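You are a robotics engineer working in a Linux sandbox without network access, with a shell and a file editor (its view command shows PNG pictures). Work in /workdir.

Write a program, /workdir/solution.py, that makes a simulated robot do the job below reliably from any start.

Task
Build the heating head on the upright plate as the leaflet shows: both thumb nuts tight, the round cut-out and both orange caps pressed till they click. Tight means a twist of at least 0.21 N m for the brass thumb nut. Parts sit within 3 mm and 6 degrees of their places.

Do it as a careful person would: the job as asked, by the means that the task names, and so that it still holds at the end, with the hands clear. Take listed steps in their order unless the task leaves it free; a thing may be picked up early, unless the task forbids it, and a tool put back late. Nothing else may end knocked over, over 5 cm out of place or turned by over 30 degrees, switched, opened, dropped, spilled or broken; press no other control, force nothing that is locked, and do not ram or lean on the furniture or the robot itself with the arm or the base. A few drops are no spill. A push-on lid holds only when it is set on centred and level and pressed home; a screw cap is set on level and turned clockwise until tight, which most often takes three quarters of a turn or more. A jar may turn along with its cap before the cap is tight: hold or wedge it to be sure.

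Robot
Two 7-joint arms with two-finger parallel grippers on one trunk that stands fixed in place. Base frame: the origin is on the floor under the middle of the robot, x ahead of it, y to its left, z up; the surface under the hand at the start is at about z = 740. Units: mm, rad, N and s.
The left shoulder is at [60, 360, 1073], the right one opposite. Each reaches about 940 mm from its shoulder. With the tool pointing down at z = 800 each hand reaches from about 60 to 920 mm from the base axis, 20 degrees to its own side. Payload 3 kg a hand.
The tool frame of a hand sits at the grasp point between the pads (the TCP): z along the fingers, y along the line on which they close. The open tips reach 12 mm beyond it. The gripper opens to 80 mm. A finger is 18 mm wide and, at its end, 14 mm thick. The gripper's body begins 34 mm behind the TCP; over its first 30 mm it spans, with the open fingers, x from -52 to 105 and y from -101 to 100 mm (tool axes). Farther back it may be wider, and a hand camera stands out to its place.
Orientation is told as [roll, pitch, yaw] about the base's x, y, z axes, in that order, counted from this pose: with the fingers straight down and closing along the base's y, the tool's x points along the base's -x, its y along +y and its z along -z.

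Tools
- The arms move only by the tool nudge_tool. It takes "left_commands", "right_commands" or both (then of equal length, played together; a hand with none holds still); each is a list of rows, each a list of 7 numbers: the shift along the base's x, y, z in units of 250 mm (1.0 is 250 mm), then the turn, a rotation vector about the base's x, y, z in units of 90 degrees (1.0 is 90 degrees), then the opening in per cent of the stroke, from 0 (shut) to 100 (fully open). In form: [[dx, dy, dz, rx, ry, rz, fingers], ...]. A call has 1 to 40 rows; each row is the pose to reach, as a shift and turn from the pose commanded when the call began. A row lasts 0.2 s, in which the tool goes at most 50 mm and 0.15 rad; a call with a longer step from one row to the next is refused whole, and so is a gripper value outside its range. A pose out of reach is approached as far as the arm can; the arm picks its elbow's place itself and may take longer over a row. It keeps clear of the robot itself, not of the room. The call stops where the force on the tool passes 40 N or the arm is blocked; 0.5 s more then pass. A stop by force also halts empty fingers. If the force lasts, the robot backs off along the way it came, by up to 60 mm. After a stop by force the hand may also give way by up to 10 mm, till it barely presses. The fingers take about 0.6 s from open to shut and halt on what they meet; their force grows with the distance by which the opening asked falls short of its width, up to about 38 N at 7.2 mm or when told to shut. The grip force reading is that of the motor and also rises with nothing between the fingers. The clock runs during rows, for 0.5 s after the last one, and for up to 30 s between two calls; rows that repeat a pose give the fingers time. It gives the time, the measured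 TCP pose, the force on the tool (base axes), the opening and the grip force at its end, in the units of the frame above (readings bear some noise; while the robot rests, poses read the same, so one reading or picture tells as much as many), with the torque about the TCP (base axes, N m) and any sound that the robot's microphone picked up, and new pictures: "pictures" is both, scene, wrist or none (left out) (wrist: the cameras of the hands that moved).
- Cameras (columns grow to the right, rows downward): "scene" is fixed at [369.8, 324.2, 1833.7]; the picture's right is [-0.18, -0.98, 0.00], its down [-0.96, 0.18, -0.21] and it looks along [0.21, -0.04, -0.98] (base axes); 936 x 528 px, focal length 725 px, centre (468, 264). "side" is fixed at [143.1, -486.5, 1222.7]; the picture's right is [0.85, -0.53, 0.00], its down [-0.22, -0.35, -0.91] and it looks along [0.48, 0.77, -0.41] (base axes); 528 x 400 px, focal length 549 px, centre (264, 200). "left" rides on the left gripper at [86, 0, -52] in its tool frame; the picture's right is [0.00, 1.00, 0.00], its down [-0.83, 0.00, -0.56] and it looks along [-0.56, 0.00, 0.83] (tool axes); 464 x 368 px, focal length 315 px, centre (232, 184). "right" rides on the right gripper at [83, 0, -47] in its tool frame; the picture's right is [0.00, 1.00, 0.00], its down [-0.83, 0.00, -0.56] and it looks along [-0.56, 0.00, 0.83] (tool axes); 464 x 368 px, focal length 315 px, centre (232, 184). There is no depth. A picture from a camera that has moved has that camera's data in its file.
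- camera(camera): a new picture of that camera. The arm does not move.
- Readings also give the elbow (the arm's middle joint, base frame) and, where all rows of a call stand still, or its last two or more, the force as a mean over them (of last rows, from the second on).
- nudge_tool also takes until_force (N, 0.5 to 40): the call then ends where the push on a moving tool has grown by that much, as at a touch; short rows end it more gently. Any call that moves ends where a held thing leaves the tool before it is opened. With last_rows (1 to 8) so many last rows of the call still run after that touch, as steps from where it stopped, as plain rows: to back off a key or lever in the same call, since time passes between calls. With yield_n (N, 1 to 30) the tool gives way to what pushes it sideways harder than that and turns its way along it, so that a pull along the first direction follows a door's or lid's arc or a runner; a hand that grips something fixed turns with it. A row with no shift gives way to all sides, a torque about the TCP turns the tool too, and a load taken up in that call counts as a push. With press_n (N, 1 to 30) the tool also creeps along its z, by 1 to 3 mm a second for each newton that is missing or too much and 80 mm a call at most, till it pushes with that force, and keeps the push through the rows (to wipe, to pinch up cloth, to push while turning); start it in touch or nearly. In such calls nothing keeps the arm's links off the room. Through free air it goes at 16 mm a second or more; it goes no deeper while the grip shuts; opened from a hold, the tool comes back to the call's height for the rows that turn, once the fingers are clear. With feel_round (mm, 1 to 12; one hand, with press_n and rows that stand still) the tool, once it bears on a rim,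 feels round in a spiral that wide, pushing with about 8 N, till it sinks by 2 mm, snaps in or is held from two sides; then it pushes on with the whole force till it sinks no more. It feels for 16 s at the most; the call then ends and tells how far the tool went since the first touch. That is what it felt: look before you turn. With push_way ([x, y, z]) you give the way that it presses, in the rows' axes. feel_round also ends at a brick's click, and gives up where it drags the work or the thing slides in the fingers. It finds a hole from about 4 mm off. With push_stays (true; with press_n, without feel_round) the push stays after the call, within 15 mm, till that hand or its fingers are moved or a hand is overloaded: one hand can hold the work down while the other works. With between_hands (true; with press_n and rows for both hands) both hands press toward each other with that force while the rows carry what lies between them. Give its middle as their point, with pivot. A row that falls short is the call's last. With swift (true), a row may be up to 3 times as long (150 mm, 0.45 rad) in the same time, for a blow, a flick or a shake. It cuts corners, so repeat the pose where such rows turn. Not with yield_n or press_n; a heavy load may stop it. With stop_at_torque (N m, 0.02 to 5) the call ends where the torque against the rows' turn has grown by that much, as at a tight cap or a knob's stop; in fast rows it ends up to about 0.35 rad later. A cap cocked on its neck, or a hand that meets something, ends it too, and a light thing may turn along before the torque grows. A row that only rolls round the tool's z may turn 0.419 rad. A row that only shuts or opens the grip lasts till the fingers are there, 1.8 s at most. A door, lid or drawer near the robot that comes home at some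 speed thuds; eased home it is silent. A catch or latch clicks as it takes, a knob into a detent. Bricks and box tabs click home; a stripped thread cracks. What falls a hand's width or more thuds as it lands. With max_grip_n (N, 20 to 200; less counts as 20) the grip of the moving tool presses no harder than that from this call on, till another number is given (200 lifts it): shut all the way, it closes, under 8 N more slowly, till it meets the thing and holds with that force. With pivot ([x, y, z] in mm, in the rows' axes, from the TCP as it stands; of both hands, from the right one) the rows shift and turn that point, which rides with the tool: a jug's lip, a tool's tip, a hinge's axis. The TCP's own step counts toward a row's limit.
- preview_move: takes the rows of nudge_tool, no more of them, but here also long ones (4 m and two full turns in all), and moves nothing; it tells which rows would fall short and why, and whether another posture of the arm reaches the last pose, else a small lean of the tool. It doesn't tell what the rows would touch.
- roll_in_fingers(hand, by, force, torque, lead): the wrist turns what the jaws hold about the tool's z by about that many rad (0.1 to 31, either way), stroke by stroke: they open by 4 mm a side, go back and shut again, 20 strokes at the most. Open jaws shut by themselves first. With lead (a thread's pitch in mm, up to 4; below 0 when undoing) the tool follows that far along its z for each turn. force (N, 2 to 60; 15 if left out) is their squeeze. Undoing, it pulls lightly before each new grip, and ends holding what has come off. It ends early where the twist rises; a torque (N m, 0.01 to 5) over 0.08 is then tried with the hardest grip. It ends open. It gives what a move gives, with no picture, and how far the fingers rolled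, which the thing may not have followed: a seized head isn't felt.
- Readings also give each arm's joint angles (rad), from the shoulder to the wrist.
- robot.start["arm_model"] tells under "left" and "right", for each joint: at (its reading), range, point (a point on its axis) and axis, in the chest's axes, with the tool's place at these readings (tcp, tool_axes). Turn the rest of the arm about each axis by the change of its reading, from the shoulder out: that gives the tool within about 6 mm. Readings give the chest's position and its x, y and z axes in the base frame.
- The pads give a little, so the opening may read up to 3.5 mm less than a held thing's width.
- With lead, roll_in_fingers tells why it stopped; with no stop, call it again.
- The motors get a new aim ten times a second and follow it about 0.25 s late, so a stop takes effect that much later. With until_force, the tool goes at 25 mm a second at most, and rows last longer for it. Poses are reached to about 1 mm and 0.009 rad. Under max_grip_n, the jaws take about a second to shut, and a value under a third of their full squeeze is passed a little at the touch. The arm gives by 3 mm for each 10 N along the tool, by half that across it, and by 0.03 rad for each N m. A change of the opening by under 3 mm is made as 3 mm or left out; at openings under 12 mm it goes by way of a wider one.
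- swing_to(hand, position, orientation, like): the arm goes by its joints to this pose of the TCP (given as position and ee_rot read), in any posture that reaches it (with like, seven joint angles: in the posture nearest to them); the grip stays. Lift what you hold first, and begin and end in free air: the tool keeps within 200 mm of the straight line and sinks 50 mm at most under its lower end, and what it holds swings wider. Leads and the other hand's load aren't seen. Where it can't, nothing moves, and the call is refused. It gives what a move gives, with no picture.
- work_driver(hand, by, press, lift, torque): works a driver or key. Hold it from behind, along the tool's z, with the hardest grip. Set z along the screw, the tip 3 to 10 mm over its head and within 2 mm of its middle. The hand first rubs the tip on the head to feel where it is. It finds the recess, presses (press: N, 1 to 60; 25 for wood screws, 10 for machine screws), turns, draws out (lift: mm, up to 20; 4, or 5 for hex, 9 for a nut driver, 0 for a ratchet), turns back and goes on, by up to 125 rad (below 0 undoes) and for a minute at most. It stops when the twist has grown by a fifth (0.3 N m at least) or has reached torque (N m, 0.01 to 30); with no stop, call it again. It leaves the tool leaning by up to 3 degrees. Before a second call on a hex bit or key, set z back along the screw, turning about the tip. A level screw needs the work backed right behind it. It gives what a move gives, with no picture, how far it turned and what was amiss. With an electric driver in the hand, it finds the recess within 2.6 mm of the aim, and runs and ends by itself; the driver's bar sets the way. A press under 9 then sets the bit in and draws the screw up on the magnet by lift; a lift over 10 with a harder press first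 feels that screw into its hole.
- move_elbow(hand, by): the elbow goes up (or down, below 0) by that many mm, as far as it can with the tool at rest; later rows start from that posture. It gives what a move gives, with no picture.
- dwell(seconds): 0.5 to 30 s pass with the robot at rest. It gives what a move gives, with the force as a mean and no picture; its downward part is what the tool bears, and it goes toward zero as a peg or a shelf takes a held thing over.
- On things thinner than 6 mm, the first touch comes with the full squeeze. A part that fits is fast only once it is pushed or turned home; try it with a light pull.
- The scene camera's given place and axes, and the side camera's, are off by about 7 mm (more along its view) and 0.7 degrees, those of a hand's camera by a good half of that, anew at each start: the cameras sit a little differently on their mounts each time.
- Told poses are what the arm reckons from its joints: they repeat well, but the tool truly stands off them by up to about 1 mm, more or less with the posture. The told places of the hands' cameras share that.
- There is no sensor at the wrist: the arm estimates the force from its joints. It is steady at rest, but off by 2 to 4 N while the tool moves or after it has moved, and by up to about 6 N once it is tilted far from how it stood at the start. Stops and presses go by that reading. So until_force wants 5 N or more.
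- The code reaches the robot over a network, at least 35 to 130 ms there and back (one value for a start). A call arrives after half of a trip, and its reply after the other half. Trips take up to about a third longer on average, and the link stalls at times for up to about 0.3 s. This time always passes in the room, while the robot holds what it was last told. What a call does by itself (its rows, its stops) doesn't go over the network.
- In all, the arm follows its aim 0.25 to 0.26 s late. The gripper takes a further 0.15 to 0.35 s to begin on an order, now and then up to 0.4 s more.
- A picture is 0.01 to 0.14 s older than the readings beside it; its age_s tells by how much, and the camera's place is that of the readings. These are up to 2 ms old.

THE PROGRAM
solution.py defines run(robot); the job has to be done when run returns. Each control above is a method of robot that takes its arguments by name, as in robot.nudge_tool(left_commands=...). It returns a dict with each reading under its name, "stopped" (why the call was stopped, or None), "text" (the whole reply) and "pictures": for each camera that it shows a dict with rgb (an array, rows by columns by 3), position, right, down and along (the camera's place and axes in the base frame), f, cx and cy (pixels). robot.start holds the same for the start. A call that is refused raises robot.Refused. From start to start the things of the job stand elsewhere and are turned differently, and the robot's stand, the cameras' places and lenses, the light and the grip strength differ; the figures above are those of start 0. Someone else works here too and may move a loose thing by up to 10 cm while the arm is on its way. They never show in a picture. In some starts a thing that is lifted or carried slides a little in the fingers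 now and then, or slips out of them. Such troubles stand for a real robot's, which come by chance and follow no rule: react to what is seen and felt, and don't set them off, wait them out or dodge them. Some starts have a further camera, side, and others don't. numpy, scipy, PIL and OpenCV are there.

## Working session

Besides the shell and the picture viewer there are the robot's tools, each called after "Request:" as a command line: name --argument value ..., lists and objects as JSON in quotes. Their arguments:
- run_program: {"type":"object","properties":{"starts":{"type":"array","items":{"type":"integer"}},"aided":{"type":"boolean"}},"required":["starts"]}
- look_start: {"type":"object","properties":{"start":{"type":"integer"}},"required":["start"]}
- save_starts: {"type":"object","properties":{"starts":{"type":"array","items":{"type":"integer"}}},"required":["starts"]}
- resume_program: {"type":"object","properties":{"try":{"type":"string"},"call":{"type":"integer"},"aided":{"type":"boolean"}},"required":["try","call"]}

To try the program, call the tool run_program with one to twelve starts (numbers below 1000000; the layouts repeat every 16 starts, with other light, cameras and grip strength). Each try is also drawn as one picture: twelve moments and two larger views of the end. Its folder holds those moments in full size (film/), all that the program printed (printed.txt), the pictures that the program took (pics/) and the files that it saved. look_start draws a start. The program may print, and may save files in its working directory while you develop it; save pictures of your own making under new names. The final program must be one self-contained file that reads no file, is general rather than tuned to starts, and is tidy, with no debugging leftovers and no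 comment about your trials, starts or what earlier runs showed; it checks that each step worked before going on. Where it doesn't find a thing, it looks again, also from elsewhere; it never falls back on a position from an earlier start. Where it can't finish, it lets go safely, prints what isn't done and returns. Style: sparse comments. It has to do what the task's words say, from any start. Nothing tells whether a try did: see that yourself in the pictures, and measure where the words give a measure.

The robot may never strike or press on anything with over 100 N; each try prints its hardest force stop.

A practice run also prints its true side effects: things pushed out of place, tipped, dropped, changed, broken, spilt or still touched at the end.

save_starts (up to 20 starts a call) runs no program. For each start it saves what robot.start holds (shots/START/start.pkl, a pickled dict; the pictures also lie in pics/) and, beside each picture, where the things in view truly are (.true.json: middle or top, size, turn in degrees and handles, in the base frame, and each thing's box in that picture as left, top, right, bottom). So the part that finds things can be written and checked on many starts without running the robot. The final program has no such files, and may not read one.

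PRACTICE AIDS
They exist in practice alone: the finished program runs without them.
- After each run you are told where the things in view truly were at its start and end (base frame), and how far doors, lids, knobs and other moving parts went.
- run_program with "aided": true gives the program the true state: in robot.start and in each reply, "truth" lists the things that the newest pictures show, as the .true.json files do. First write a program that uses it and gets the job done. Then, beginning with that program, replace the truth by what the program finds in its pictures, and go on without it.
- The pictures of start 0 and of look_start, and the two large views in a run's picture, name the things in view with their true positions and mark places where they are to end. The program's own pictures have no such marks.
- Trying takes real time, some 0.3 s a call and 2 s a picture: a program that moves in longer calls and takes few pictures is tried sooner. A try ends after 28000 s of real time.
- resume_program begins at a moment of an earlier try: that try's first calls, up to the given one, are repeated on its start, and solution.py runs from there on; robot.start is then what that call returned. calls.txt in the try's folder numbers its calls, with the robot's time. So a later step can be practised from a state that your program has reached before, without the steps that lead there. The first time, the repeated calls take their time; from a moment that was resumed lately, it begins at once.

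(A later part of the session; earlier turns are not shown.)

```bash
cd /workdir && cat dev/devrun.py dev/mk dev/rv.py dev/harness.py dev/lg dev/reallab.py; ls runs | tail -30
```

```text
"""dev wrapper: tracing, step states for resume, offline replay"""
import os; os.environ['OPENBLAS_NUM_THREADS']='1'
import sys,glob,time,pickle,io,types,traceback,resource,numpy as np
sys.path.insert(0,'/workdir/dev')
import harness
J=types.ModuleType('job'); sys.modules['job']=J
for f in sorted(glob.glob('/workdir/src/*.py')): exec(compile(open(f).read(),f,'exec'),J.__dict__)
J.WEIGHTS=open('/workdir/dev/weights.txt').read()
from job import *
np.set_printoptions(precision=1,suppress=True,linewidth=200)
def ypr(T): return np.round(Rotation.from_matrix(T[:3,:3]@DOWN[:3,:3]).as_euler('ZXY',degrees=True)[[0,2,1]]).astype(int)
def tilt(t): return angle_between(t.pose[:3,2],-Z if t.held else Z)/DEG
def d(t): return f'{t.name}:{t.score:.2f}{t.centre}'+(f't{tilt(t):.0f}' if tilt(t)>3 else '')
def diff(a,b,shape):
    c=shape.corners.mean(0); return f'{apply(a,c)-apply(b,c)}r{rotvec(a@inverse(b))/DEG}'
class Pk(pickle.Pickler):
    def persistent_id(s,o):
        if o is s.robot: return 'robot'
        if isinstance(o,Mesh):
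            for k,m in MESHES.items(): 
                if m is o: return k
class Up(pickle.Unpickler):
    def persistent_load(s,k): return s.robot if k=='robot' else MESHES[k]
def dump(job):
    b=io.BytesIO(); p=Pk(b); p.robot=job.robot; r=job.arm.reading; job.arm.reading={k:v for k,v in r.items() if k!='pictures'}; p.dump(job); job.arm.reading=r; return b.getvalue()
def undump(b,robot): u=Up(io.BytesIO(b)); u.robot=robot; return u.load()
def snap(job,tag,views):
    job.robot.put(('state',dict(tag=tag,n=job.robot.n,views=[v.n for v in views],things=[(t.name,t.pose,t.held,t.score,'head' if t in job.head else '') for t in job.things+[job.held]*bool(job.held)],mount=job.camera.pose,gains=job.camera.gains)))
def hook(name,before=None,after=None):
    f=getattr(Job,name)
    def g(job,*a,**k):
        x=before(job,*a,**k) if before else None
        try: r=f(job,*a,**k)
        except (Setback,Hopeless) as e:
            if not getattr(e,'seen',0): e.seen=1; job.robot.note('SETBACK',name,str(e)[:150]); TROUBLE.append(f'{job.robot.n}:{str(e)[:60]}')
            raise
        if after: after(job,r,x,*a,**k)
        return r
    setattr(Job,name,g)
TROUBLE=[]; VIEWS={}; N=lambda j,*a:j.robot.note(*a)
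def terr(j,t,view):
    tr=[x for x in (getattr(view,'truth',None) or []) if x['name'].endswith(dict(cutout='cut-out').get(t.name,t.name))]
    c=apply(view.tool,t.centre) if t.held else t.centre
    if not tr: return ''
    e=min([c-x['centre'] for x in tr],key=norm); return f' err{e}' if norm(e)<25 else ''
def a_look(j,v,x):
    v.n=j.robot.n; v.truth=j.robot.truth
    if isinstance(j.robot,Replay): v.rgb=j.robot.rgb; VIEWS[v.n]=v
hook('look',None,a_look)
hook('survey',None,lambda j,r,x:(N(j,'survey',' '.join(d(t) for t in j.things),'mount',j.camera.pose[:3,3]),snap(j,'survey',[])))
def a_review(j,r,old,views,doubted=None):
    N(j,'review',[v.n for v in views],'-',' '.join(d(t) for t in old if t not in j.loose),'+',' '.join(d(t)+terr(j,t,views[-1]) for t in j.loose if t not in old)) if views else None; snap(j,'review',views)
hook('review',lambda j,*a:list(j.loose),a_review)
hook('locate'); hook('pick'); hook('travel'); hook('move'); hook('set_down',lambda j:N(j,'SET DOWN',d(j.held),j.held.firm)); hook('drag',lambda j,p:N(j,'DRAG',d(p)))
hook('seize',lambda j,p,tool,g:(N(j,'seize',d(p),ypr(tool),f'open {g.opening:.0f} cost {g.cost:.1f} firm {g.firm} corr',tool[:3,3]-g.tool[:3,3]),snap(j,'seize',[])))
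hook('sight_held',lambda j,v:j.held.pose,lambda j,r,x,v:(N(j,'held',v.n,d(j.held),'moved',diff(j.held.pose,x,j.held.shape),terr(j,j.held,v)),snap(j,'held',[v])))
hook('sight_head',lambda j,v,g:(j.head[0].pose,g.pose),lambda j,r,x,v,g:(N(j,'head',[w.n for w in v],'plate',j.head[0].pose[:3,3],rotvec(j.head[0].pose)/DEG,*([g.name,diff(g.pose,j.head[0].pose@g.place,g.shape)] if g.name!='plate' else [])),snap(j,'head',v)))
hook('insert',lambda j,s,p:N(j,'insert',s.name,s.seat,ypr(j.guide_frame(s)@p@inverse(j.held.pose))))
hook('lower',None,lambda j,r,x,*a:N(j,'short',r) if abs(r)>1.2 else None)
hook('slide_in'); hook('click'); hook('screw')
def a_verify(j,r,x,p): N(j,'verified',d(p),diff(p.pose,j.head[0].pose@p.place,p.shape)); snap(j,'verify',[])
hook('verify',None,a_verify)
def b_do(j,step):
    i=[k for k,s in enumerate(STEPS) if s is step][0]; N(j,f'=== STEP {i} {step.name} call {j.robot.n} cpu {time.process_time():.0f} mem {resource.getrusage(resource.RUSAGE_SELF).ru_maxrss//1024}')
    j.robot.limit=j.robot.n+LIMIT+100*(step.name=='nut'); j.robot.put(('step',dict(i=i,n=j.robot.n,job=dump(j))))
hook('do',b_do)
def step_state(run,i): return [v for k,v in harness.load(run,False) if k=='step' and v['i']==i][-1]
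LIMIT=1e9
_vi=View.__init__
def vi(s,p,*a): _vi(s,p,*a); s.truth=p.get('truth'); s.n=p.get('n')
View.__init__=vi
_ag=J.agreement
def taught(t,W):
    s,a=_ag(t,W); nm=dict(cutout='cut-out').get(t.name,t.name)
    if t.name in HOLDS and W:
        v=W[-1].view; c=apply(v.tool,t.centre) if t.held else t.centre; near=[x for w in W for x in (w.view.truth or []) if norm(c-x['centre'])<3.5]
        if any(x['name'].endswith(nm) for x in near): s+=.3
        elif near and t.name not in LARGE and not any(x['size'][0]>40 or x['size'][1]>40 for x in near): s*=.3
    return s,a
def go(robot,resume=None,until=99,teach=False,limit=170):
    global LIMIT; LIMIT=limit
    if teach: J.agreement=taught
    R=harness.Proxy(robot)
    try:
        if resume:
            st=step_state(*resume); R.n=st['n']; job=undump(st['job'],R)
            for s in STEPS[resume[1]:until]: job.do(s)
        else:
            del STEPS[until:]; J.run(R)
    except Exception as e: R.note(traceback.format_exc()); print(traceback.format_exc()[-(100 if isinstance(e,(Hopeless,RuntimeError)) else 500):])
    print('END calls',R.n,'t',R.last.get('t'),f'cpu {time.process_time():.0f}',' | '.join(TROUBLE)[:700])
class Replay:
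    class Refused(Exception): pass
    def __init__(s,run,n=0,stop=1e9,quiet=False):
        L=harness.load(run); s.start=L[0][1]; s.calls={v['n']:(k,v) for k,v in L if k in('pic','call')}; s.n=n; s.stop=stop; s.truth=None; s.quiet=quiet
    def put(s,x): pass
    def note(s,*a): s.quiet or print('#',s.n,*[np.round(x,2) if isinstance(x,(np.ndarray,float,np.floating)) else x for x in a])
    def __getattr__(s,name):
        def call(**kw):
            s.n+=1
            if s.n>s.stop or s.n not in s.calls: raise StopIteration
            k,v=s.calls[s.n]
            if (k=='pic')!=(name=='camera'): print('replay diverged at',s.n); raise StopIteration
            if k=='pic': s.rgb=v['rgb']; s.truth=v.get('truth'); return dict(pictures=dict(left=v))
            return v['o']
        return call
def replay(run,i,stop=1e9,quiet=False):
    st=step_state(run,i); R=Replay(run,st['n'],stop,quiet); job=undump(st['job'],R)
    try:
        for s in STEPS[i:]: job.do(s)
    except (StopIteration,Hopeless,RuntimeError): pass
    return job
#!/bin/bash
# mk [args for go] : dev solution.py
printf "import sys; sys.path.insert(0,'/workdir/dev')\nimport devrun\ndef run(robot): devrun.go(robot,%s)\n" "$1" > /workdir/solution.py
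"""rv.py RUN n1,n2,.. [name] : overlay of the logged state on views (rgb over seg); name -> crops round that thing"""
from devrun import *
import pv
from lib import sheet
def state_for(L,n):
    S=[v for k,v in L if k=='state']; c=[s for s in S if n in s['views']]
    return c[-1] if c else ([s for s in S if s['n']>=n] or S[-1:])[0]
def view_of(L,n,st=None):
    p=[v for k,v in L if k=='pic' and v['n']==n][0]; st=st or state_for(L,n)
    if 'rgb' not in p: p['rgb']=cv2.imdecode(np.frombuffer(p['png'],np.uint8),1)[...,::-1].copy()
    T=pv.toolof(p['last']); m=Camera(p,T); m.pose=st['mount']; m.gains=st['gains']; v=View(p,T,p['last']['left_width'],m); v.rgb=p['rgb']; v.n=n; v.truth=p.get('truth')
    K=[]
    for nm,P,h,sc,_ in st['things']: t=Thing(nm,P,h); t.score=sc; K.append(t)
    return v,K
if __name__=='__main__':
    L=harness.load(sys.argv[1],False); cols=[]
    for n in eval(sys.argv[2]+','):
        v,K=view_of(L,n)
        if len(sys.argv)>3:
            c=[t for t in K if t.name==sys.argv[3]]; t=max(c,key=lambda t:(t.held,-norm(v.project(t.centre,t.held)[0]-v.centre))); print(n,d(t),np.round(agreement(t,windows_on([t],[v],K)),2).tolist())
            s=int(sys.argv[4]) if len(sys.argv)>4 else 2; cols.append(np.vstack([pv.crop(v,K,t,300,s,seg=g) for g in(0,1)]))
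        else: cols.append(np.vstack([pv.overlay(v,K,1,seg=g) for g in(0,1)]))
    cv2.imwrite('/workdir/v/a.png',np.hstack(cols)[...,::-1])
"""logging proxy for dev runs"""
import time,pickle,os,numpy as np,cv2
class Proxy:
    def __init__(s,robot,echo=False):
        s._r=robot; s.limit=1e9; s.truth=None; s.start=robot.start; s.Refused=robot.Refused; s.n=0; s.echo=echo; s.f=open('calls.log','w'); s.pk=open('log.pk','wb'); s.last=robot.start; s.t0=time.time()
        s.put(('start',{k:v for k,v in robot.start.items() if k!='pictures'}))
    def put(s,x): pickle.dump(x,s.pk); s.pk.flush()
    def note(s,*a):
        line=' '.join(str(np.round(x,2).tolist()) if isinstance(x,(np.ndarray,float,np.floating)) else str(x) for x in a)
        s.f.write('# '+line+'\n'); s.f.flush()
        if s.echo: print('#',line)
    def __getattr__(s,name):
        fn=getattr(s._r,name)
        def call(**kw):
            s.n+=1
            if s.n>s.limit: raise RuntimeError('too many calls in this step')
            try: o=fn(**kw)
            except s.Refused as e: s.note('REFUSED',name,str(e)[:300]); raise
            if name=='camera':
                for k,p in o['pictures'].items():
                    q={a:b for a,b in p.items() if a!='rgb'}; q['png']=cv2.imencode('.png',p['rgb'][...,::-1])[1].tobytes(); s.truth=p['truth']=o.get('truth'); p['n']=s.n; q.update(truth=s.truth,n=s.n,side=k,last={a:b for a,b in s.last.items() if a not in('pictures','text','arm_model')}); s.put(('pic',q))
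                line=f'{s.n} camera {kw.get("camera")}'
            else:
                side='right' if 'right_commands' in kw or kw.get('hand')=='right' else 'left'; rows=kw.get(side+'_commands')
                if 'left_position' in o: s.last=o
                R=lambda k,d=1:' '.join(f'{x:.{d}f}' for x in np.atleast_1d(o.get(side+'_'+k,0)))
                opt=' '.join(f'{k}={np.round(v,2).tolist() if not isinstance(v,str) else v}' for k,v in kw.items() if not k.endswith('commands') and k not in('hand','like'))
                d=f'{len(rows)}r d=({" ".join(f"{x*250:.1f}" for x in rows[-1][:3])}) g={rows[-1][6]*.8:.1f}' if rows else name
                extra=' | '.join(l for l in o['text'].split('\n') if l and not l.startswith(('t:','left_','right_','chest','left joints','right joints','truth','stops so')))
                line=f'{s.n} t={o.get("t",0):.0f} {side[0]} {d} {opt} -> ({R("position")}) rot({R("ee_rot",3)}) F({R("wrist_force")}) w={R("width")} tz={np.atleast_1d(o.get(side+"_wrist_torque",0))[-1]:.2f} {extra[:400]}'
                s.put(('call',dict(n=s.n,name=name,kw=kw,o={a:b for a,b in o.items() if a not in('pictures',)})))
            s.f.write(line+'\n'); s.f.flush()
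            if s.echo: print(line)
            return o
        return call
def load(run,pictures=True):
    import glob
    f=open(glob.glob(f'/workdir/runs/{run}*/log.pk')[0],'rb'); out=[]
    while True:
        try: k,v=pickle.load(f)
        except Exception: return out
        if k=='pic' and pictures: v['rgb']=cv2.imdecode(np.frombuffer(v.pop('png'),np.uint8),1)[...,::-1].copy()
        out.append((k,v))
def pics(run): return [v for k,v in load(run) if k=='pic']
#!/bin/bash
# lg RUN FROM TO : compact call log
awk -v a=${2:-0} -v b=${3:-99999} '{ if ($1 ~ /^[0-9]+$/) n=$1; if (n>=a && n<=b) print }' /workdir/runs/$1*/calls.log | grep -v -e " camera " -e "# pic" | sed -e 's/stopped in row [0-9]* (left hand): the force on the tool changed.*/TOUCH/' -e 's/stops so far: [0-9]*, the hardest at [0-9]* N//' -e 's/ rot([^)]*)//' -e 's/until_force/uf/' -e 's/ t=[0-9]* l / /' | cut -c1-${W:-200}
"""labels for real pictures from fitted scenes"""
from pv import *
import synth
IGN=66
C=CLASSES.index
BALL=lathe('bead',[(np.sin(a),-np.cos(a)) for a in np.linspace(0,np.pi,7)],count=12)
def ball(c,r): return Thing('x',shift(*c),False,Mesh(BALL.triangles*r,IGN))
def labels(v,K,unknown=(),odd=()):
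    """K: things; unknown: shapes to ignore; odd: classes that may show anywhere unlabelled"""
    w=Window(v,(),(),detail=1); w.scale=4; w.backdrop=(-1,0,0.)
    o,l,near=w.draw([*K,v.fingers]); l=np.where(near>0,l,0).astype('u1')
    P=cv2.resize(v.classes,None,fx=4,fy=4,interpolation=cv2.INTER_LINEAR); best=P.argmax(-1); fg=P[...,0]<128
    u,r=np.meshgrid((np.arange(l.shape[1])+.5)/4-.5,(np.arange(l.shape[0])+.5)/4-.5); cam=v.camera()
    ray=np.dstack([(u-v.centre[0])/v.focal,(r-v.centre[1])/v.focal,np.ones_like(u)])@cam[:3,:3].T
    G=cam[:3,3]+ray*((TABLE-cam[2,3])/np.minimum(ray[...,2],-1e-3))[...,None]
    D=lambda m,k:cv2.dilate(m.astype('u1'),cv2.getStructuringElement(cv2.MORPH_ELLIPSE,(2*k+1,2*k+1)))>0
    free=near==0; other=free&(G[...,1]<-60)&~D(l>2,6); onT=(G[...,0]>290)&(G[...,0]<1000)&(G[...,1]>-750)
    out=l.copy(); keep=np.isin(best,[C('wood'),C('leaflet'),C('base')])
    out[other&fg&onT]=np.where(keep,best*3,C('clutter')*3)[other&fg&onT]
    wood=other&(best==C('wood')); out[other&D(wood,3)&D(~wood,3)]=IGN; out[other&(best==C('leaflet'))]=IGN
    out[other&~onT&fg]=IGN
    out[other&(np.abs(P[...,0]-128.)<70)]=IGN
    out[free&D(l//3==C('leaflet'),4)]=IGN
    lf=[t for t in K if t.name=='leaflet']; U=list(unknown)+[Thing('x',t.pose,False,Mesh(prism(rectangle(165,175)+(160,0),0,3,'bead').triangles,IGN)+Mesh(prism(rectangle(90,175)+(220,0),0,230,'bead').triangles,IGN)) for t in lf]
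    if U:
        _,_,n2=w.draw(U); out[(n2>near)&((l//3!=C('leaflet'))|(n2>near*1.3))&(~free|~other|fg)]=IGN
        _,_,n3=w.draw(list(unknown)); out[n3>near]=IGN
    for n in odd: out[D((P[...,C(n)]>60)&~D(l>5,3),12)]=IGN
    return out
def paint(l): return np.where((l==IGN)[...,None],np.array([0,90,90],'u1'),synth.colour(np.where(l==IGN,0,l)))
def white(v): return (v.rgb*v.mount.gains).clip(0,255).astype('u1')
RARE=np.array([0,.02,.03,.03,1,.02,.5,1,1,1,1.3,.15,.1,.1,1,2,.6,1.3,1,1,.01,.12,0])
def crops(im,lab,r,n):
    cl=np.minimum(lab[::8,::8]//3,22); cnt=np.bincount(cl.ravel(),minlength=23); p=(RARE/np.sqrt(cnt+4))[cl].ravel()+1e-5; out=[]
    for i in r.choice(len(p),n,p=p/p.sum()):
        y,x=(np.array(divmod(i,cl.shape[1]))*4+r.normal(0,16,2)-72).astype(int).clip(0,(368-144,464-144))
        out.append((cv2.imencode('.jpg',im[y:y+144,x:x+144],[cv2.IMWRITE_JPEG_QUALITY,98,cv2.IMWRITE_JPEG_SAMPLING_FACTOR,cv2.IMWRITE_JPEG_SAMPLING_FACTOR_444])[1].tobytes(),cv2.imencode('.png',lab[2*y:2*y+288,2*x:2*x+288])[1].tobytes()))
    return out
from t3 import COUNTS
def survey(s):
    V,K=load_scene(s); U=[]; tr=truth(s)
    for t in list(K):
        if t.name in FIXTURES: continue
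        m=[x for x in tr if x['name']==t.name and norm(t.centre-x['centre'])<6]
        if m and t.name in('tag','washer') and abs(angle_between(t.pose[:3,2],Z)/DEG-m[0]['tilt'])>7: K.remove(t)
        if not m and agreement(t,windows_on([t],V[:20],K,detail=1))[0]<.3: K.remove(t); print('drop',s,desc(t))
    for x in tr:
        if not any(t.name==x['name'] and norm(t.centre-x['centre'])<6 for t in K): U.append(ball(x['centre'],28 if x['name']=='tag' else 11 if x['name']=='washer' else 80)); print('ignore',s,x['name'])
    odd=[n for n in('nut','cutout','cap') if sum(t.name==n for t in K)<COUNTS[n]]
    return V,K,U,odd
if __name__=='__main__':
    if sys.argv[1]=='show':
        V,K,U,odd=survey(int(sys.argv[2])); ims=[]
        for i in eval(sys.argv[3]): ims+=[white(V[i]),paint(labels(V[i],K,U,odd))[::2,::2]]
        sheet(ims,'../v/a.png',cols=4)
    else:
        r=np.random.default_rng(1); A=[]
        for s in range(16,32):
            V,K,U,odd=survey(s)
            for v in V: A+=crops(white(v),labels(v,K,U,odd),r,14 if v in V[:21] else 3)
        A=[A[i] for i in r.permutation(len(A))]
        for i in range(0,len(A),1000): pickle.dump(A[i:i+1000],open(f'/workdir/data/real_s{i//1000}.pkl','wb'))
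        print(len(A))
011_start25
011_start26
011_start27
011_start28
011_start29
011_start30
011_start31
012_start0
013_start0
014_start0
015_start0
016_start0
017_start0
018_start0
019_start0
020_start0
021_start0
022_start0
023_start0
024_start0
025_start0
026_start0
027_start0
028_start104
028_start96
028_start97
028_start99
F16
F19
F24
```

```bash
cd /workdir && for s in 96 97 99 104; do echo "--- $s"; grep "^#" runs/028_start$s/calls.log | cut -c1-150 | wc -l; ls runs/028_start$s; done; grep "^#" runs/028_start99/calls.log | cut -c1-170 | head -90
```

```text
--- 96
166
calls.log
calls.txt
film
film.png
log.pk
pics
printed.txt
solution.py
--- 97
138
calls.log
calls.txt
film
film.png
log.pk
pics
printed.txt
solution.py
--- 99
125
calls.log
calls.txt
film
film.png
log.pk
pics
printed.txt
solution.py
--- 104
186
calls.log
calls.txt
film
film.png
log.pk
pics
printed.txt
solution.py
# survey leaflet:0.68[862.8 250.6 872.8] rack:0.74[552.3 475.9 757. ] board:0.79[552.9  25.  750.5] holder:0.00[605.5 250.5 760. ] plate:0.00[605.2 250.2 840.7] pad:1.23[
# === STEP 0 element call 45 cpu 33 mem 270
# review [47] -  + 
# review [47, 49] -  + 
# review [47, 49, 51] -  + element:0.84[581.5 475.4 804. ] err[-0.5  0.4 -0. ]
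# review [53, 55] - element:0.84[581.5 475.4 804. ] + element:0.82[582.3 475.4 803.8] err[ 0.3  0.4 -0.2]
# seize element:0.82[582.2 475.3 803.8] [0, 0, 0] open 52 cost 0.0 firm True corr [-0.09, -0.11, 0.0]
# held 63 element:1.01[ 0.1  0.2 54.5] moved [0.5 0.2 0. ]r[-0.2  0.5 -0.1]  err[-0.6 -0.1  0. ]
# insert element (0, 0, -61) [0, 0, 0]
# held 65 element:0.86[ 0.2  0.3 54.2] moved [ 0.1  0.1 -0.3]r[-0.2  0.  -0.1]  err[ 0.1  0.4 -0.4]
# head [65] plate [605.36, 250.4, 853.73] [0.85, -0.76, 179.89]
# held 67 element:0.93[ 0.3  0.3 54. ] moved [ 0.1 -0.  -0.2]r[ 0.   0.2 -0.1]  err[ 0.2  0.1 -0.3]
# head [65, 67] plate [605.18, 250.33, 853.7] [-0.72, 0.51, -179.97]
# head [72] plate [604.62, 250.3, 853.5] [-0.76, 0.41, -179.91]
# verified element:0.90[604.6 250.3 851.7] [ 0.   0.  -0.8]r[-0.  -0.7  0.3]
# === STEP 1 link call 72 cpu 38 mem 270
# review [74, 76] - link:0.89[740.8 524.7 758.5] + link:1.04[741.1 523.9 758.4] err[ 0.1 -0.1  0.4]
# seize link:1.04[741.1 524.  757.9] [71, 0, 0] open 23 cost 0.2 firm True corr [0.04, 0.16, -0.42]
# held 85 link:0.89[-0.6  0.  21.9] moved [-0.2  0.   0.2]r[ 0.1 -0.8 -0. ]  err[ 0.1  0.7 -0.3]
# insert link (0, 37.0, -22) [74, 0, 1]
# held 87 link:0.94[-0.6  0.2 22.2]t3 moved [-0.   0.2  0.3]r[-0.4 -3.   0. ]  err[ 0.4  0.4 -0.6]
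# head [87] plate [605.26, 249.97, 853.64] [-1.1, -0.38, -179.91]
# held 89 link:0.76[-0.9 -0.2 24.9]t5 moved [-0.2 -0.4  2.7]r[-0.1  8.4 -0.1]  err[ 0.4  0.4 -3.1]
# head [87, 89] plate [605.06, 249.78, 853.7] [-0.62, -0.86, -179.93]
# held 91 link:0.44[-1.1 -0.7 26.4]t10 moved [-0.2 -0.4  1.5]r[-0.2  5.2  0. ]  err[ 1.   1.3 -5.1]
# head [87, 91] plate [605.08, 249.81, 853.58] [-0.41, -0.87, -179.94]
# held 93 link:0.45[-1.4 -0.7 27.3]t13 moved [-0.3 -0.1  0.9]r[-0.   2.4  0. ]  err[ 1.8  2.2 -5.8]
# head [87, 93] plate [605.21, 249.57, 853.59] [0.64, 0.87, 179.89]
# SETBACK insert the link has shifted in the fingers
# SET DOWN link:0.45[-1.4 -0.7 27.3]t13 False
# review [101, 103] - link:1.00[459.7  85.3 758. ] + link:0.77[474.3  78.9 746.4]t90 err[ 0.3 -0.1 -0.6]
# seize link:0.77[474.3  78.9 746. ]t88 [165, -20, 0] open 23 cost 7.6 firm True corr [0.09, -0.02, -0.42]
# held 110 link:0.34[-10.2   0.1  18.6]t58 moved [-2.4  0.1  5.9]r[0.  9.6 0. ]  err[-2.7  1.2 -4.7]
# insert link (0, 37.0, -22) [-89, 58, 0]
# held 112 link:0.67[-9.1  0.1 18.1]t58 moved [ 1.1  0.  -0.5]r[0.  0.8 0. ]  err[-0.1  5.3 -2.7]
# head [112] plate [605.46, 250.44, 853.73] [0.17, 0.07, 179.93]
# held 114 link:0.64[-9.3  0.  18.3]t57 moved [-0.2 -0.1  0.2]r[-0.   0.6 -0. ]  err[ 0.4  4.5 -3.3]
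# head [112, 114] plate [605.3, 250.34, 853.84] [-0.1, 0.68, 179.81]
# short 18.71
# short 18.71
# SETBACK slide_in the link did not go in
# insert link (0, 37.0, -22) [-90, 57, 0]
# held 121 link:0.66[-7.1  0.1 16.9]t57 moved [ 2.2  0.1 -1.4]r[0.  0.5 0. ]  err[ 0.3  3.6 -0.5]
# head [121] plate [605.29, 250.06, 853.72] [0.13, 0.31, 179.88]
# held 123 link:0.95[-7.1  0.1 16.7]t57 moved [ 0.  -0.  -0.2]r[-0.  -0.4 -0. ]  err[ 0.8  3.  -0.6]
# head [121, 123] plate [605.26, 250.05, 853.74] [0.02, 0.67, 179.91]
# short 18.51
# short 14.41
# SETBACK slide_in the link did not go in
# SET DOWN link:0.95[-7.1  0.1 16.7]t57 True
# insert link (-28, 22, 14) [-131, 57, 0]
# held 130 link:0.89[-7.2  0.  16.6]t57 moved [-0.1 -0.  -0. ]r[-0.  -0.4  0. ]  err[ 1.6  1.7 -0.8]
# head [130] plate [605.18, 250.17, 853.72] [-0.19, 0.3, 179.87] rack [ -52.6  225.6 -113.7]r[   0.    -0.5 -179.9]
# held 132 link:0.92[-7.   0.1 16.5]t57 moved [ 0.2  0.1 -0.1]r[0.  0.2 0. ]  err[ 0.8  1.6 -0.4]
# head [130, 132] plate [605.18, 250.17, 853.72] [-0.19, 0.3, 179.87] rack [ -52.7  225.5 -113.7]r[  -0.1   -0.5 -179.9]
# short 17.96
# review [140, 142] - link:1.00[524.5 497.8 772.6] + link:0.86[524.7 496.6 771. ] err[ 0.7 -0.4  1. ]
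# seize link:0.86[524.6 496.6 769.7] [-44, 0, 0] open 23 cost 0.2 firm True corr [-0.06, 0.0, -1.38]
# held 149 link:0.69[-0.1  0.  21.2]t7 moved [-0.2  0.  -0.8]r[-0.1 -5.3 -0. ]  err[ 1.  -1.   0.4]
# insert link (0, 37.0, -22) [-92, 7, 0]
# held 151 link:0.83[-0.7  0.  22.9]t4 moved [-0.6  0.   1.7]r[-0.2  3.5  0. ]  err[ 0.4 -1.4 -2.4]
# head [151] plate [605.8, 250.47, 853.72] [-2.18, -0.61, -179.69]
# SETBACK travel the arm was stopped on its way
# insert link (0, 37.0, -22) [-104, 3, -2]
# held 156 link:0.72[-0.6  0.  17.1]t12 moved [ 0.1  0.  -5.8]r[ 0.6 -8.8  0.1]  err[-0.2 -2.5 -3. ]
# head [156] plate [605.88, 248.58, 853.83] [-1.52, -0.14, -179.23]
# SETBACK travel the arm was stopped on its way
# SET DOWN link:0.72[-0.6  0.  17.1]t12 True
# insert link (-28, 22, 14) [-98, 12, 0]
# held 161 link:0.64[-0.9  0.2 17.4]t5 moved [-0.3  0.1  0.3]r[-0.2  7.5 -0. ]  err[-1.  -5.4 -9.1]
# head [161] plate [605.45, 249.92, 853.75] [-0.69, -0.31, -179.83] rack [ -53.2  226.  -113.8]r[ -0.5   0.6 179.9]
# held 163 link:0.58[ 0.1  0.2 14.3]t12 moved [ 1.   0.  -3.1]r[ 0.  -6.9  0. ]  err[-0.8 -6.4 -4.8]
# head [161, 163] plate [605.45, 249.92, 853.75] [-0.69, -0.31, -179.83] rack [ -53.2  225.9 -114. ]r[ -0.3   0.6 179.9]
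# held 165 link:0.59[ 2.8  0.1 11.9]t14 moved [ 2.6 -0.1 -2.4]r[-0.4 -2.6 -0.1]  err[-0.2 -3.9 -3.1]
# head [161, 165] plate [605.45, 249.92, 853.75] [-0.69, -0.31, -179.83] rack [ -53.3  226.  -114.1]r[ -0.2   0.5 179.9]
# held 167 link:0.88[ 4.4  0.1 10.5]t15 moved [ 1.6  0.  -1.4]r[-0.3 -0.4 -0.1]  err[ 0.4 -2.2 -0.7]
# head [161, 167] plate [605.45, 249.92, 853.75] [-0.69, -0.31, -179.83] rack [ -53.2  225.9 -114.1]r[ -0.6   0.5 179.9]
# short 12.41
# short 11.51
# SETBACK slide_in the link did not go in
# SET DOWN link:0.88[ 4.4  0.1 10.5]t15 True
# insert link (-28, 22, 14) [-116, 15, 0]
# held 174 link:0.96[ 4.9  0.1 10.1]t14 moved [ 0.5 -0.1 -0.4]r[0.  0.9 0. ]  err[-0.9 -2.2 -1.2]
# head [174] plate [605.45, 249.92, 853.75] [-0.69, -0.31, -179.83] rack [ -52.9  225.6 -114.1]r[ -0.3   0.9 179.8]
# held 176 link:0.85[5.  0.1 9.6]t16 moved [ 0.1  0.  -0.5]r[-0.1 -2.2 -0. ]  err[-0.2 -1.9 -1. ]
# head [174, 176] plate [605.45, 249.92, 853.75] [-0.69, -0.31, -179.83] rack [ -52.8  225.6 -114.1]r[ -0.4   0.9 179.9]
# short 11.34
# short 5.74
# SETBACK slide_in the link did not go in
# SET DOWN link:0.85[5.  0.1 9.6]t16 True
```

```bash
cd /workdir/dev && python3 rv.py 028_start99 85,87,89,91,93 link 3
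```

```text
85 link:0.89[-0.6   0.02 21.9 ] [0.59, 806.5]
87 link:0.45[-1.44 -0.73 27.3 ]t13 [0.53, 743.25]
89 link:0.76[-0.88 -0.21 24.86]t5 [0.46, 685.25]
91 link:0.44[-1.13 -0.65 26.39]t10 [0.44, 608.5]
93 link:0.45[-1.44 -0.73 27.3 ]t13 [0.45, 618.75]
```

View /workdir/v/a.png

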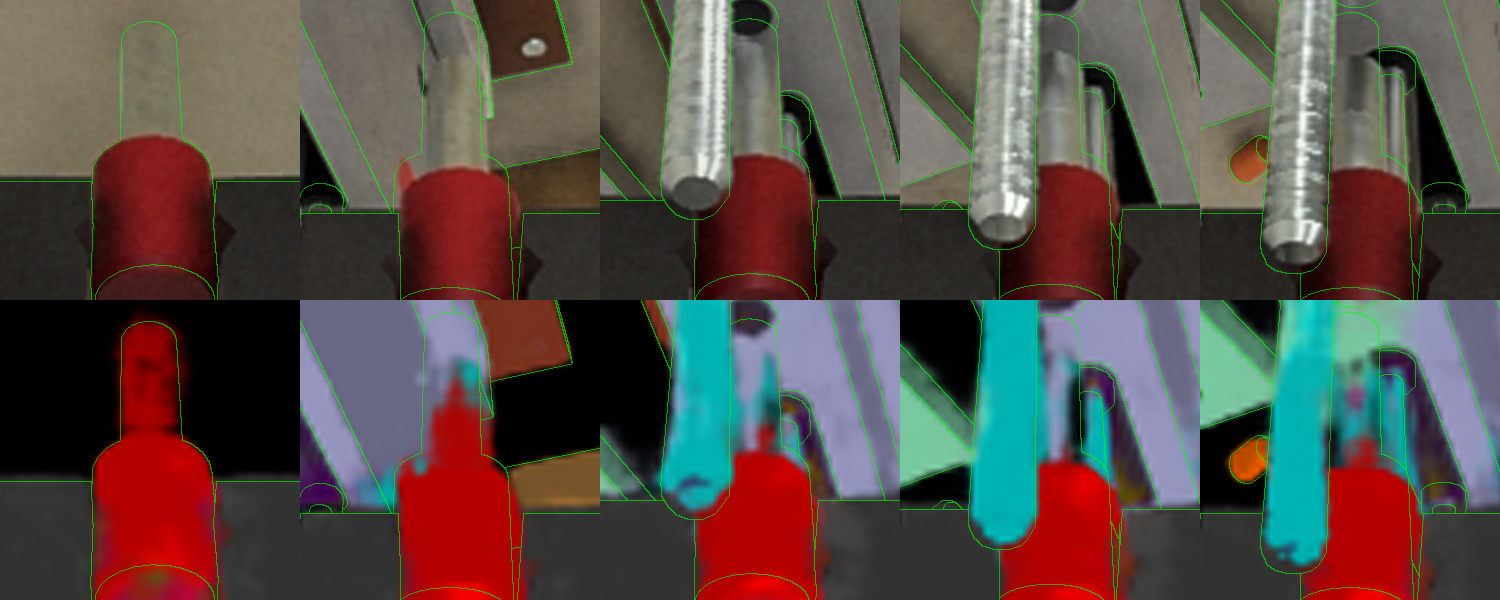

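```bash
cd /workdir && grep "^#" runs/028_start96/calls.log | sed -n '2,200p' | grep -v "^# head" | cut -c1-160 | sed -n '8,120p'
```

```text
# verified element:0.95[654.1 299.7 852.1] [-0.1 -0.4 -0.2]r[ 0.1 -0.6  0.1]
# === STEP 1 link call 65 cpu 31 mem 269
# review [67, 69] - link:0.95[476.4 520.  758.5] + link:1.08[476.6 519.8 758.3] err[-0.4 -0.2  0.3]
# seize link:1.08[476.8 519.9 757.8] [31, 0, 0] open 23 cost 0.2 firm True corr [0.18, 0.09, -0.53]
# held 76 link:0.94[-0.3  0.  21.6]t4 moved [-0.3  0.   0.1]r[-0.3 -1.9  0. ]  err[ 0.1  0.  -0.9]
# insert link (0, 37.0, -22) [73, 4, 0]
# held 78 link:0.94[-0.4 -0.1 22.1]t3 moved [-0.1 -0.2  0.5]r[ 0.1  0.3 -0. ]  err[-0.8  0.2 -2.1]
# held 80 link:0.93[-0.4 -0.2 22.4]t5 moved [-0.  -0.   0.4]r[-0.  -1.4  0. ]  err[-0.5  0.4 -2. ]
# short 11.26
# verified link:1.02[654.1 336.3 850.8] [ 0.  -0.1  1.1]r[-0.6 -1.1 -0.2]
# === STEP 2 sensor call 87 cpu 34 mem 269
# review [89, 92] - sensor:1.02[521.5 412.  763.1] + sensor:1.13[521.2 412.1 762.9] err[-0.8  0.1 -0.1]
# seize sensor:1.13[521.1 412.1 762.7] [-51, 0, 0] open 23 cost 0.0 firm True corr [-0.04, 0.05, -0.24]
# held 99 sensor:0.91[ 0.1 -0.2 21.3] moved [-0.2 -0.2  0.1]r[ 0.1 -2.  -0. ]  err[-0.3 -0.  -0.5]
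# insert sensor (0, -37.0, -30) [-73, 2, -1]
# held 101 sensor:0.73[-0.2 -0.  21.2] moved [-0.3  0.2 -0.1]r[ 0.1 -1.1 -0. ]  err[-0.6 -0.2 -0.1]
# held 103 sensor:0.83[-0.2  0.2 21.3] moved [-0.   0.2  0.1]r[-0.3  0.5 -0.1]  err[-0.6  0.2 -1.2]
# verified sensor:1.06[655.1 263.  845.7] [ 0.7 -0.5 -0.3]r[-0.1 -1.5  2.3]
# === STEP 3 bead call 108 cpu 37 mem 269
# review [110, 112] - bead:1.10[683.5 158.  746.5] + bead:1.08[683.5 157.9 746.3] err[-0.5 -0.1  0.3]
# seize bead:1.08[683.3 157.8 745.5] [166, 0, 0] open 25 cost 0.0 firm True corr [-0.17, -0.04, -0.76]
# held 119 bead:1.06[-0.6  0.   8.5] moved [-0.2  0.  -0.4]r[ 0.1 -0.8 -0. ]  err[-1.1  0.6 -0.7]
# insert bead (0, 19.0, 3) [-151, -1, 0]
# held 121 bead:1.10[-0.8 -0.2  8.5] moved [-0.2 -0.2 -0. ]r[ 0.1  0.1 -0. ]  err[-1.6 -0.3 -1.1]
# held 123 bead:1.12[-1.  -0.2  8.6] moved [-0.2  0.   0.1]r[ 0.2 -0.1 -0. ]  err[-1.9 -0.4 -1.3]
# verified bead:1.04[654.2 319.3 862.1] [-0.2 -0.1 -0.9]r[ 0.9 -0.4  0.2]
# === STEP 4 bead call 128 cpu 40 mem 269
# review [130, 132] - bead:1.09[ 655.5 -137.8  746.5] + bead:1.17[ 655.  -138.2  746.3] err[-0.  -0.2  0.3]
# seize bead:1.17[ 655.1 -138.3  745.6] [-72, 0, 0] open 25 cost 0.0 firm True corr [0.11, -0.1, -0.7]
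# held 139 bead:0.97[-0.3  0.   8.1] moved [-0.4  0.  -0.1]r[-0.   0.9  0. ]  err[ 0.2 -0.6 -0.9]
# insert bead (0, -19.0, 3) [-54, -3, 0]
# held 141 bead:1.01[-0.5  0.   8.2] moved [-0.2  0.   0.1]r[-0.1 -1.1  0. ]  err[-0.3  0.1 -1. ]
# held 143 bead:1.05[-1.  -0.2  9.8] moved [-0.5 -0.2  1.6]r[ 0.1  0.8 -0. ]  err[-0.1 -0.6 -1.5]
# verified bead:1.07[653.9 280.7 861.4] [-0.5 -0.5 -1.5]r[ 0.6 -0.8 -0.5]
# === STEP 5 spacer call 148 cpu 43 mem 269
# review [150, 152] - spacer:1.04[757.3 261.4 749. ] + spacer:1.05[757.8 261.7 748.9] err[-0.2  0.7 -0.1] cap:0.52[837.8 308.2 824.8]
# seize spacer:1.05[758.1 261.7 748.4] [143, 10, -14] open 26 cost 12.7 firm True corr [0.31, 0.06, -0.47]
# short 10.22
# SETBACK seize the fingers met something on their way to the spacer
# review [159, 161] - spacer:0.98[641.  156.9 757.1] + spacer:0.93[641.6 156.6 756.9] err[-0.4  0.6 -0.1]
# seize spacer:0.93[641.5 156.6 756. ] [39, 0, 0] open 26 cost 0.0 firm True corr [-0.15, 0.01, -0.89]
# held 168 spacer:0.97[-0.1  0.1  8.9] moved [-0.4  0.1 -0.3]r[0.2 0.8 0. ]  err[-0.2  0.7 -0.8]
# insert spacer (0, 56.0, 0) [82, 1, 1]
# held 170 spacer:1.03[-0.4  0.3  9.2] moved [-0.2  0.2  0.3]r[ 0.3  0.4 -0. ]  err[-1.2  1.3 -1.5]
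# held 172 spacer:1.03[-0.6  0.8  9.3] moved [-0.2  0.5  0.1]r[ 0.  -0.4 -0. ]  err[-1.6  1.3 -1. ]
# verified spacer:0.47[654.7 355.7 859.6] [ 0.3 -0.1 -2.6]r[ 0.5  0.1 -0.5]
# === STEP 6 spacer call 177 cpu 50 mem 269
# review [179, 182] - spacer:1.05[758.1 261.7 748.4] + flange:0.36[863.  139.7 792.1]t180 spacer:1.04[759.  262.3 748.9] err[-1.   0.3 -0.1]
# seize spacer:1.04[759.5 262.5 748.4] [-166, 20, -7] open 26 cost 13.6 firm True corr [0.48, 0.2, -0.53]
# short 13.19
# SETBACK seize the fingers met something on their way to the spacer
# review [189, 191] - flange:0.36[863.  139.7 792.1]t180 spacer:1.04[759.5 262.5 748.4] + spacer:1.04[758.8 262.9 748.9] err[-1.2  0.9 -0.1] cap:0.56[830.3 350.
# seize spacer:1.04[759.1 263.1 748.3]t4 [-158, 20, -7] open 26 cost 16.3 firm True corr [0.3, 0.25, -0.65]
# short 7.34
# SETBACK seize the fingers met something on their way to the spacer
# review [198, 200] - cap:0.52[837.8 308.2 824.8] spacer:1.04[759.1 263.1 748.3]t4 + spacer:1.05[758.9 262.7 748.9] err[-1.1  0.7 -0.1] cap:0.37[828.9 322.8 787
# seize spacer:1.05[759.2 263.  748.2]t4 [-153, 10, 0] open 20 cost 17.5 firm True corr [0.26, 0.32, -0.7]
# held 207 spacer:1.06[ 2.  -0.2 17.6]t11 moved [-1.7 -0.2  0.7]r[ 0.  -4.1 -0. ]  err[-1.6 -0.4 -2.2]
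# insert spacer (0, -56.0, 0) [-121, 12, 0]
# held 209 spacer:1.12[ 0.1 -0.2 21.4] moved [-1.9 -0.   3.9]r[ 0.1 13.1 -0. ]  err[-0.6 -0.7 -1.6]
# held 211 spacer:1.03[ 0.1 -0.2 21.7] moved [-0.  -0.   0.2]r[ 0.2  0.4 -0. ]  err[-1.3 -0.5 -1.4]
# verified spacer:0.57[654.2 244.7 861.3] [-0.4 -0.2 -0.6]r[0.3 0.6 0.3]
# === STEP 7 shield call 216 cpu 67 mem 269
# review [218, 220] - shield:1.21[721.5 547.7 746. ] + shield:0.70[720.9 547.4 746. ] err[-1.1 -0.6  0. ]
# seize shield:0.70[721.  547.6 745.9] [-91, 0, 0] open 63 cost 0.0 firm True corr [0.11, 0.2, -0.13]
# held 227 shield:0.38[-0.1  0.   8.5] moved [-0.   0.   1.3]r[-0.  -0.1  0. ] 
# insert shield (0, 0, 8) [-90, 1, 1]
# SETBACK move the shield slipped out of the fingers
# review [231] - cap:0.56[830.3 350.4 795.6]t91 + shield:0.52[677.2 512.8 746. ]t180
# review [233, 235] - shield:0.52[677.2 512.8 746. ]t180 + shield:0.72[719.1 548.2 746. ] err[-0.9  0.2  0. ]
# review [237, 239] - shield:0.72[719.1 548.2 746. ] + 
# review [231, 241] - cap:0.37[828.9 322.8 787.8]t103 + shield:1.14[719.  548.1 746. ] err[-1.   0.1 -0. ]
# review [243, 245] - shield:1.14[719.  548.1 746. ] + 
# review [231, 241, 247] -  + shield:1.03[719.4 548.1 745.9] err[-0.6  0.1 -0.1]
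# review [241, 247, 250] -  + 
# review [247, 250, 253] -  + 
# review [250, 253, 255] -  + 
# review [253, 255, 257] -  + 
# review [255, 257, 259] -  + 
# review [257, 259, 261] -  + 
# review [259, 261, 263] -  + 
# review [261, 263, 265] -  + 
# review [263, 265, 267] -  + bush:0.34[650.1 533.8 781.6]t90
# review [265, 267, 269] -  + 
# review [267, 269, 271] -  + 
# review [269, 271, 273] -  + 
# review [271, 273, 277] -  + 
# review [273, 277, 279] -  + 
# review [277, 279, 282] -  + 
# review [279, 282, 285] -  + 
# review [282, 285, 287] -  + spacer:0.38[673.6 877.8 748. ]t88
# review [285, 287, 289] -  + 
# review [287, 289, 291] -  + 
# review [289, 291, 294] -  + 
# review [291, 294, 300] -  + 
# review [294, 300, 303] -  + 
# review [300, 303, 305] -  + 
# review [303, 305, 307] -  + 
# review [305, 307, 309] -  + 
# review [307, 309, 311] - bush:0.34[650.1 533.8 781.6]t90 + 
# review [309, 311, 313] -  + 
# review [311, 313, 315] -  + 
# review [313, 315, 317] -  + 
# review [315, 317, 319] -  + 
# review [317, 319, 321] -  + 
# review [319, 321, 323] -  + 
# review [321, 323, 325] -  + 
# review [323, 325, 327] -  + 
# review [325, 327, 329] -  + 
# review [327, 329, 331] - cap:0.65[660.1 462.3 746.3]t90 + cap:0.41[668.3 463.7 746.5]t90
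# review [329, 331, 333] -  + 
# review [331, 333, 335] -  + cap:0.54[828.9 334.6 796. ]t87
# review [333, 335, 337] -  + 
```

```bash
cd /workdir && W=170 dev/lg 028_start96 153 158 | grep -v "^# [hr]"; W=170 dev/lg 028_start96 183 187| grep -v "^# [hr]";  W=170 dev/lg 028_start96 192 196| grep -v "^# [hr]"; W=170 dev/lg 028_start96 221 230| grep -v "^# [hr]"; cd dev; python3 rv.py 028_start96 154,220,222,227
```

```text
153 11r d=(12.3 -1.3 -58.8) g=26.0  -> (757.0 261.3 790.3) F(-0.6 -1.2 -0.8) w=26.4 tz=0.07 
# seize spacer:1.05[758.1 261.7 748.4] [143, 10, -14] open 26 cost 12.7 firm True corr [0.31, 0.06, -0.47]
155 1r d=(0.3 0.1 -8.4) g=26.0  -> (757.1 261.3 782.3) F(-0.9 -1.1 1.4) w=26.4 tz=0.18 
156 9r d=(0.0 0.0 -22.0) g=26.0 uf=6 -> (762.9 262.6 770.4) F(-1.1 -1.7 -0.6) w=26.4 tz=0.09 the left wrist leant on something, up to 37 N | hardest press of base, trunk 
# short 10.22
# SETBACK seize the fingers met something on their way to the spacer
157 5r d=(0.0 0.0 45.0) g=26.0  -> (757.0 261.5 805.2) F(0.7 -1.2 1.4) w=26.4 tz=0.06 the left wrist leant on something, up to 38 N | hardest press of base, trunk or arm 
158 14r d=(-142.3 -103.5 20.5) g=26.0  -> (615.0 157.4 826.0) F(0.4 0.5 0.2) w=26.4 tz=-0.02 hardest press of base, trunk or arm so far: 38 N
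183 9r d=(9.8 -1.9 -58.7) g=26.0  -> (755.1 261.2 789.9) F(-1.3 0.1 2.2) w=26.0 tz=0.00 hardest press of base, trunk or arm so far: 38 N
# seize spacer:1.04[759.5 262.5 748.4] [-166, 20, -7] open 26 cost 13.6 firm True corr [0.48, 0.2, -0.53]
185 1r d=(0.5 0.2 -8.5) g=26.0  -> (755.8 261.0 782.2) F(-1.3 -0.4 -0.2) w=26.0 tz=-0.01 hardest press of base, trunk or arm so far: 38 N
186 9r d=(-0.0 0.1 -22.1) g=26.0 uf=6 -> (761.9 258.9 772.8) F(0.0 -1.1 -0.7) w=26.0 tz=0.10 the left wrist leant on something, up to 43 N | hardest press of base, trunk 
# short 13.19
# SETBACK seize the fingers met something on their way to the spacer
187 5r d=(0.0 0.0 45.0) g=26.0  -> (761.3 259.5 816.2) F(-1.2 -0.8 0.3) w=26.0 tz=0.07 the left wrist leant on something, up to 8 N | hardest press of base, trunk or arm 
192 28r d=(-12.9 5.2 -57.1) g=26.0  -> (758.5 262.4 791.3) F(-2.2 -0.1 1.1) w=26.0 tz=0.04 hardest press of base, trunk or arm so far: 43 N
# seize spacer:1.04[759.1 263.1 748.3]t4 [-158, 20, -7] open 26 cost 16.3 firm True corr [0.3, 0.25, -0.65]
194 1r d=(0.2 0.2 -8.6) g=26.0  -> (758.8 262.4 783.4) F(-1.8 -1.4 1.5) w=26.0 tz=0.02 hardest press of base, trunk or arm so far: 43 N
195 9r d=(-0.1 0.0 -22.1) g=26.0 uf=6 -> (761.7 260.2 768.3) F(0.5 -1.1 -1.2) w=26.0 tz=0.10 the left wrist leant on something, up to 24 N | hardest press of base, trunk 
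# short 7.34
# SETBACK seize the fingers met something on their way to the spacer
196 5r d=(0.0 0.0 45.0) g=26.0  -> (758.5 262.6 805.3) F(-1.2 -1.6 -2.5) w=26.0 tz=0.03 the left wrist leant on something, up to 24 N | hardest press of base, trunk or ar
221 17r d=(39.5 -13.4 -98.9) g=63.0  -> (720.3 547.0 783.3) F(0.1 -0.2 1.0) w=62.9 tz=0.01 hardest press of base, trunk or arm so far: 43 N
# seize shield:0.70[721.  547.6 745.9] [-91, 0, 0] open 63 cost 0.0 firm True corr [0.11, 0.2, -0.13]
223 1r d=(0.2 0.3 -8.1) g=63.0  -> (720.9 547.9 775.8) F(-2.3 0.1 -0.8) w=62.9 tz=-0.01 hardest press of base, trunk or arm so far: 43 N
224 9r d=(0.0 -0.1 -22.1) g=63.0 uf=6 -> (721.4 547.3 753.2) F(-1.6 0.2 1.6) w=62.9 tz=0.04 hardest press of base, trunk or arm so far: 43 N
225 2r d=(0.0 0.0 0.0) g=0.0  -> (721.2 547.7 753.1) F(-1.3 -2.2 -0.3) w=52.7 tz=0.03 hardest press of base, trunk or arm so far: 43 N
226 5r d=(0.0 0.0 30.0) g=0.0  -> (720.6 547.7 783.1) F(-0.8 -1.1 -1.6) w=42.8 tz=-0.06 hardest press of base, trunk or arm so far: 43 N | stopped in row 5 (left hand): t
# insert shield (0, 0, 8) [-90, 1, 1]
228 16r d=(-125.6 -247.6 158.7) g=0.0  -> (595.4 299.9 942.0) F(0.6 0.5 -1.4) w=0.0 tz=0.02 hardest press of base, trunk or arm so far: 43 N
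# SETBACK move the shield slipped out of the fingers
229 5r d=(0.0 0.0 45.0) g=0.0  -> (594.9 299.9 987.2) F(-1.8 0.3 -2.7) w=0.0 tz=-0.06 hardest press of base, trunk or arm so far: 43 N
230 9r d=(70.8 95.9 -66.7) g=0.0  -> (665.7 396.2 919.8) F(-1.8 -0.2 0.0) w=0.0 tz=-0.11 hardest press of base, trunk or arm so far: 43 N
```

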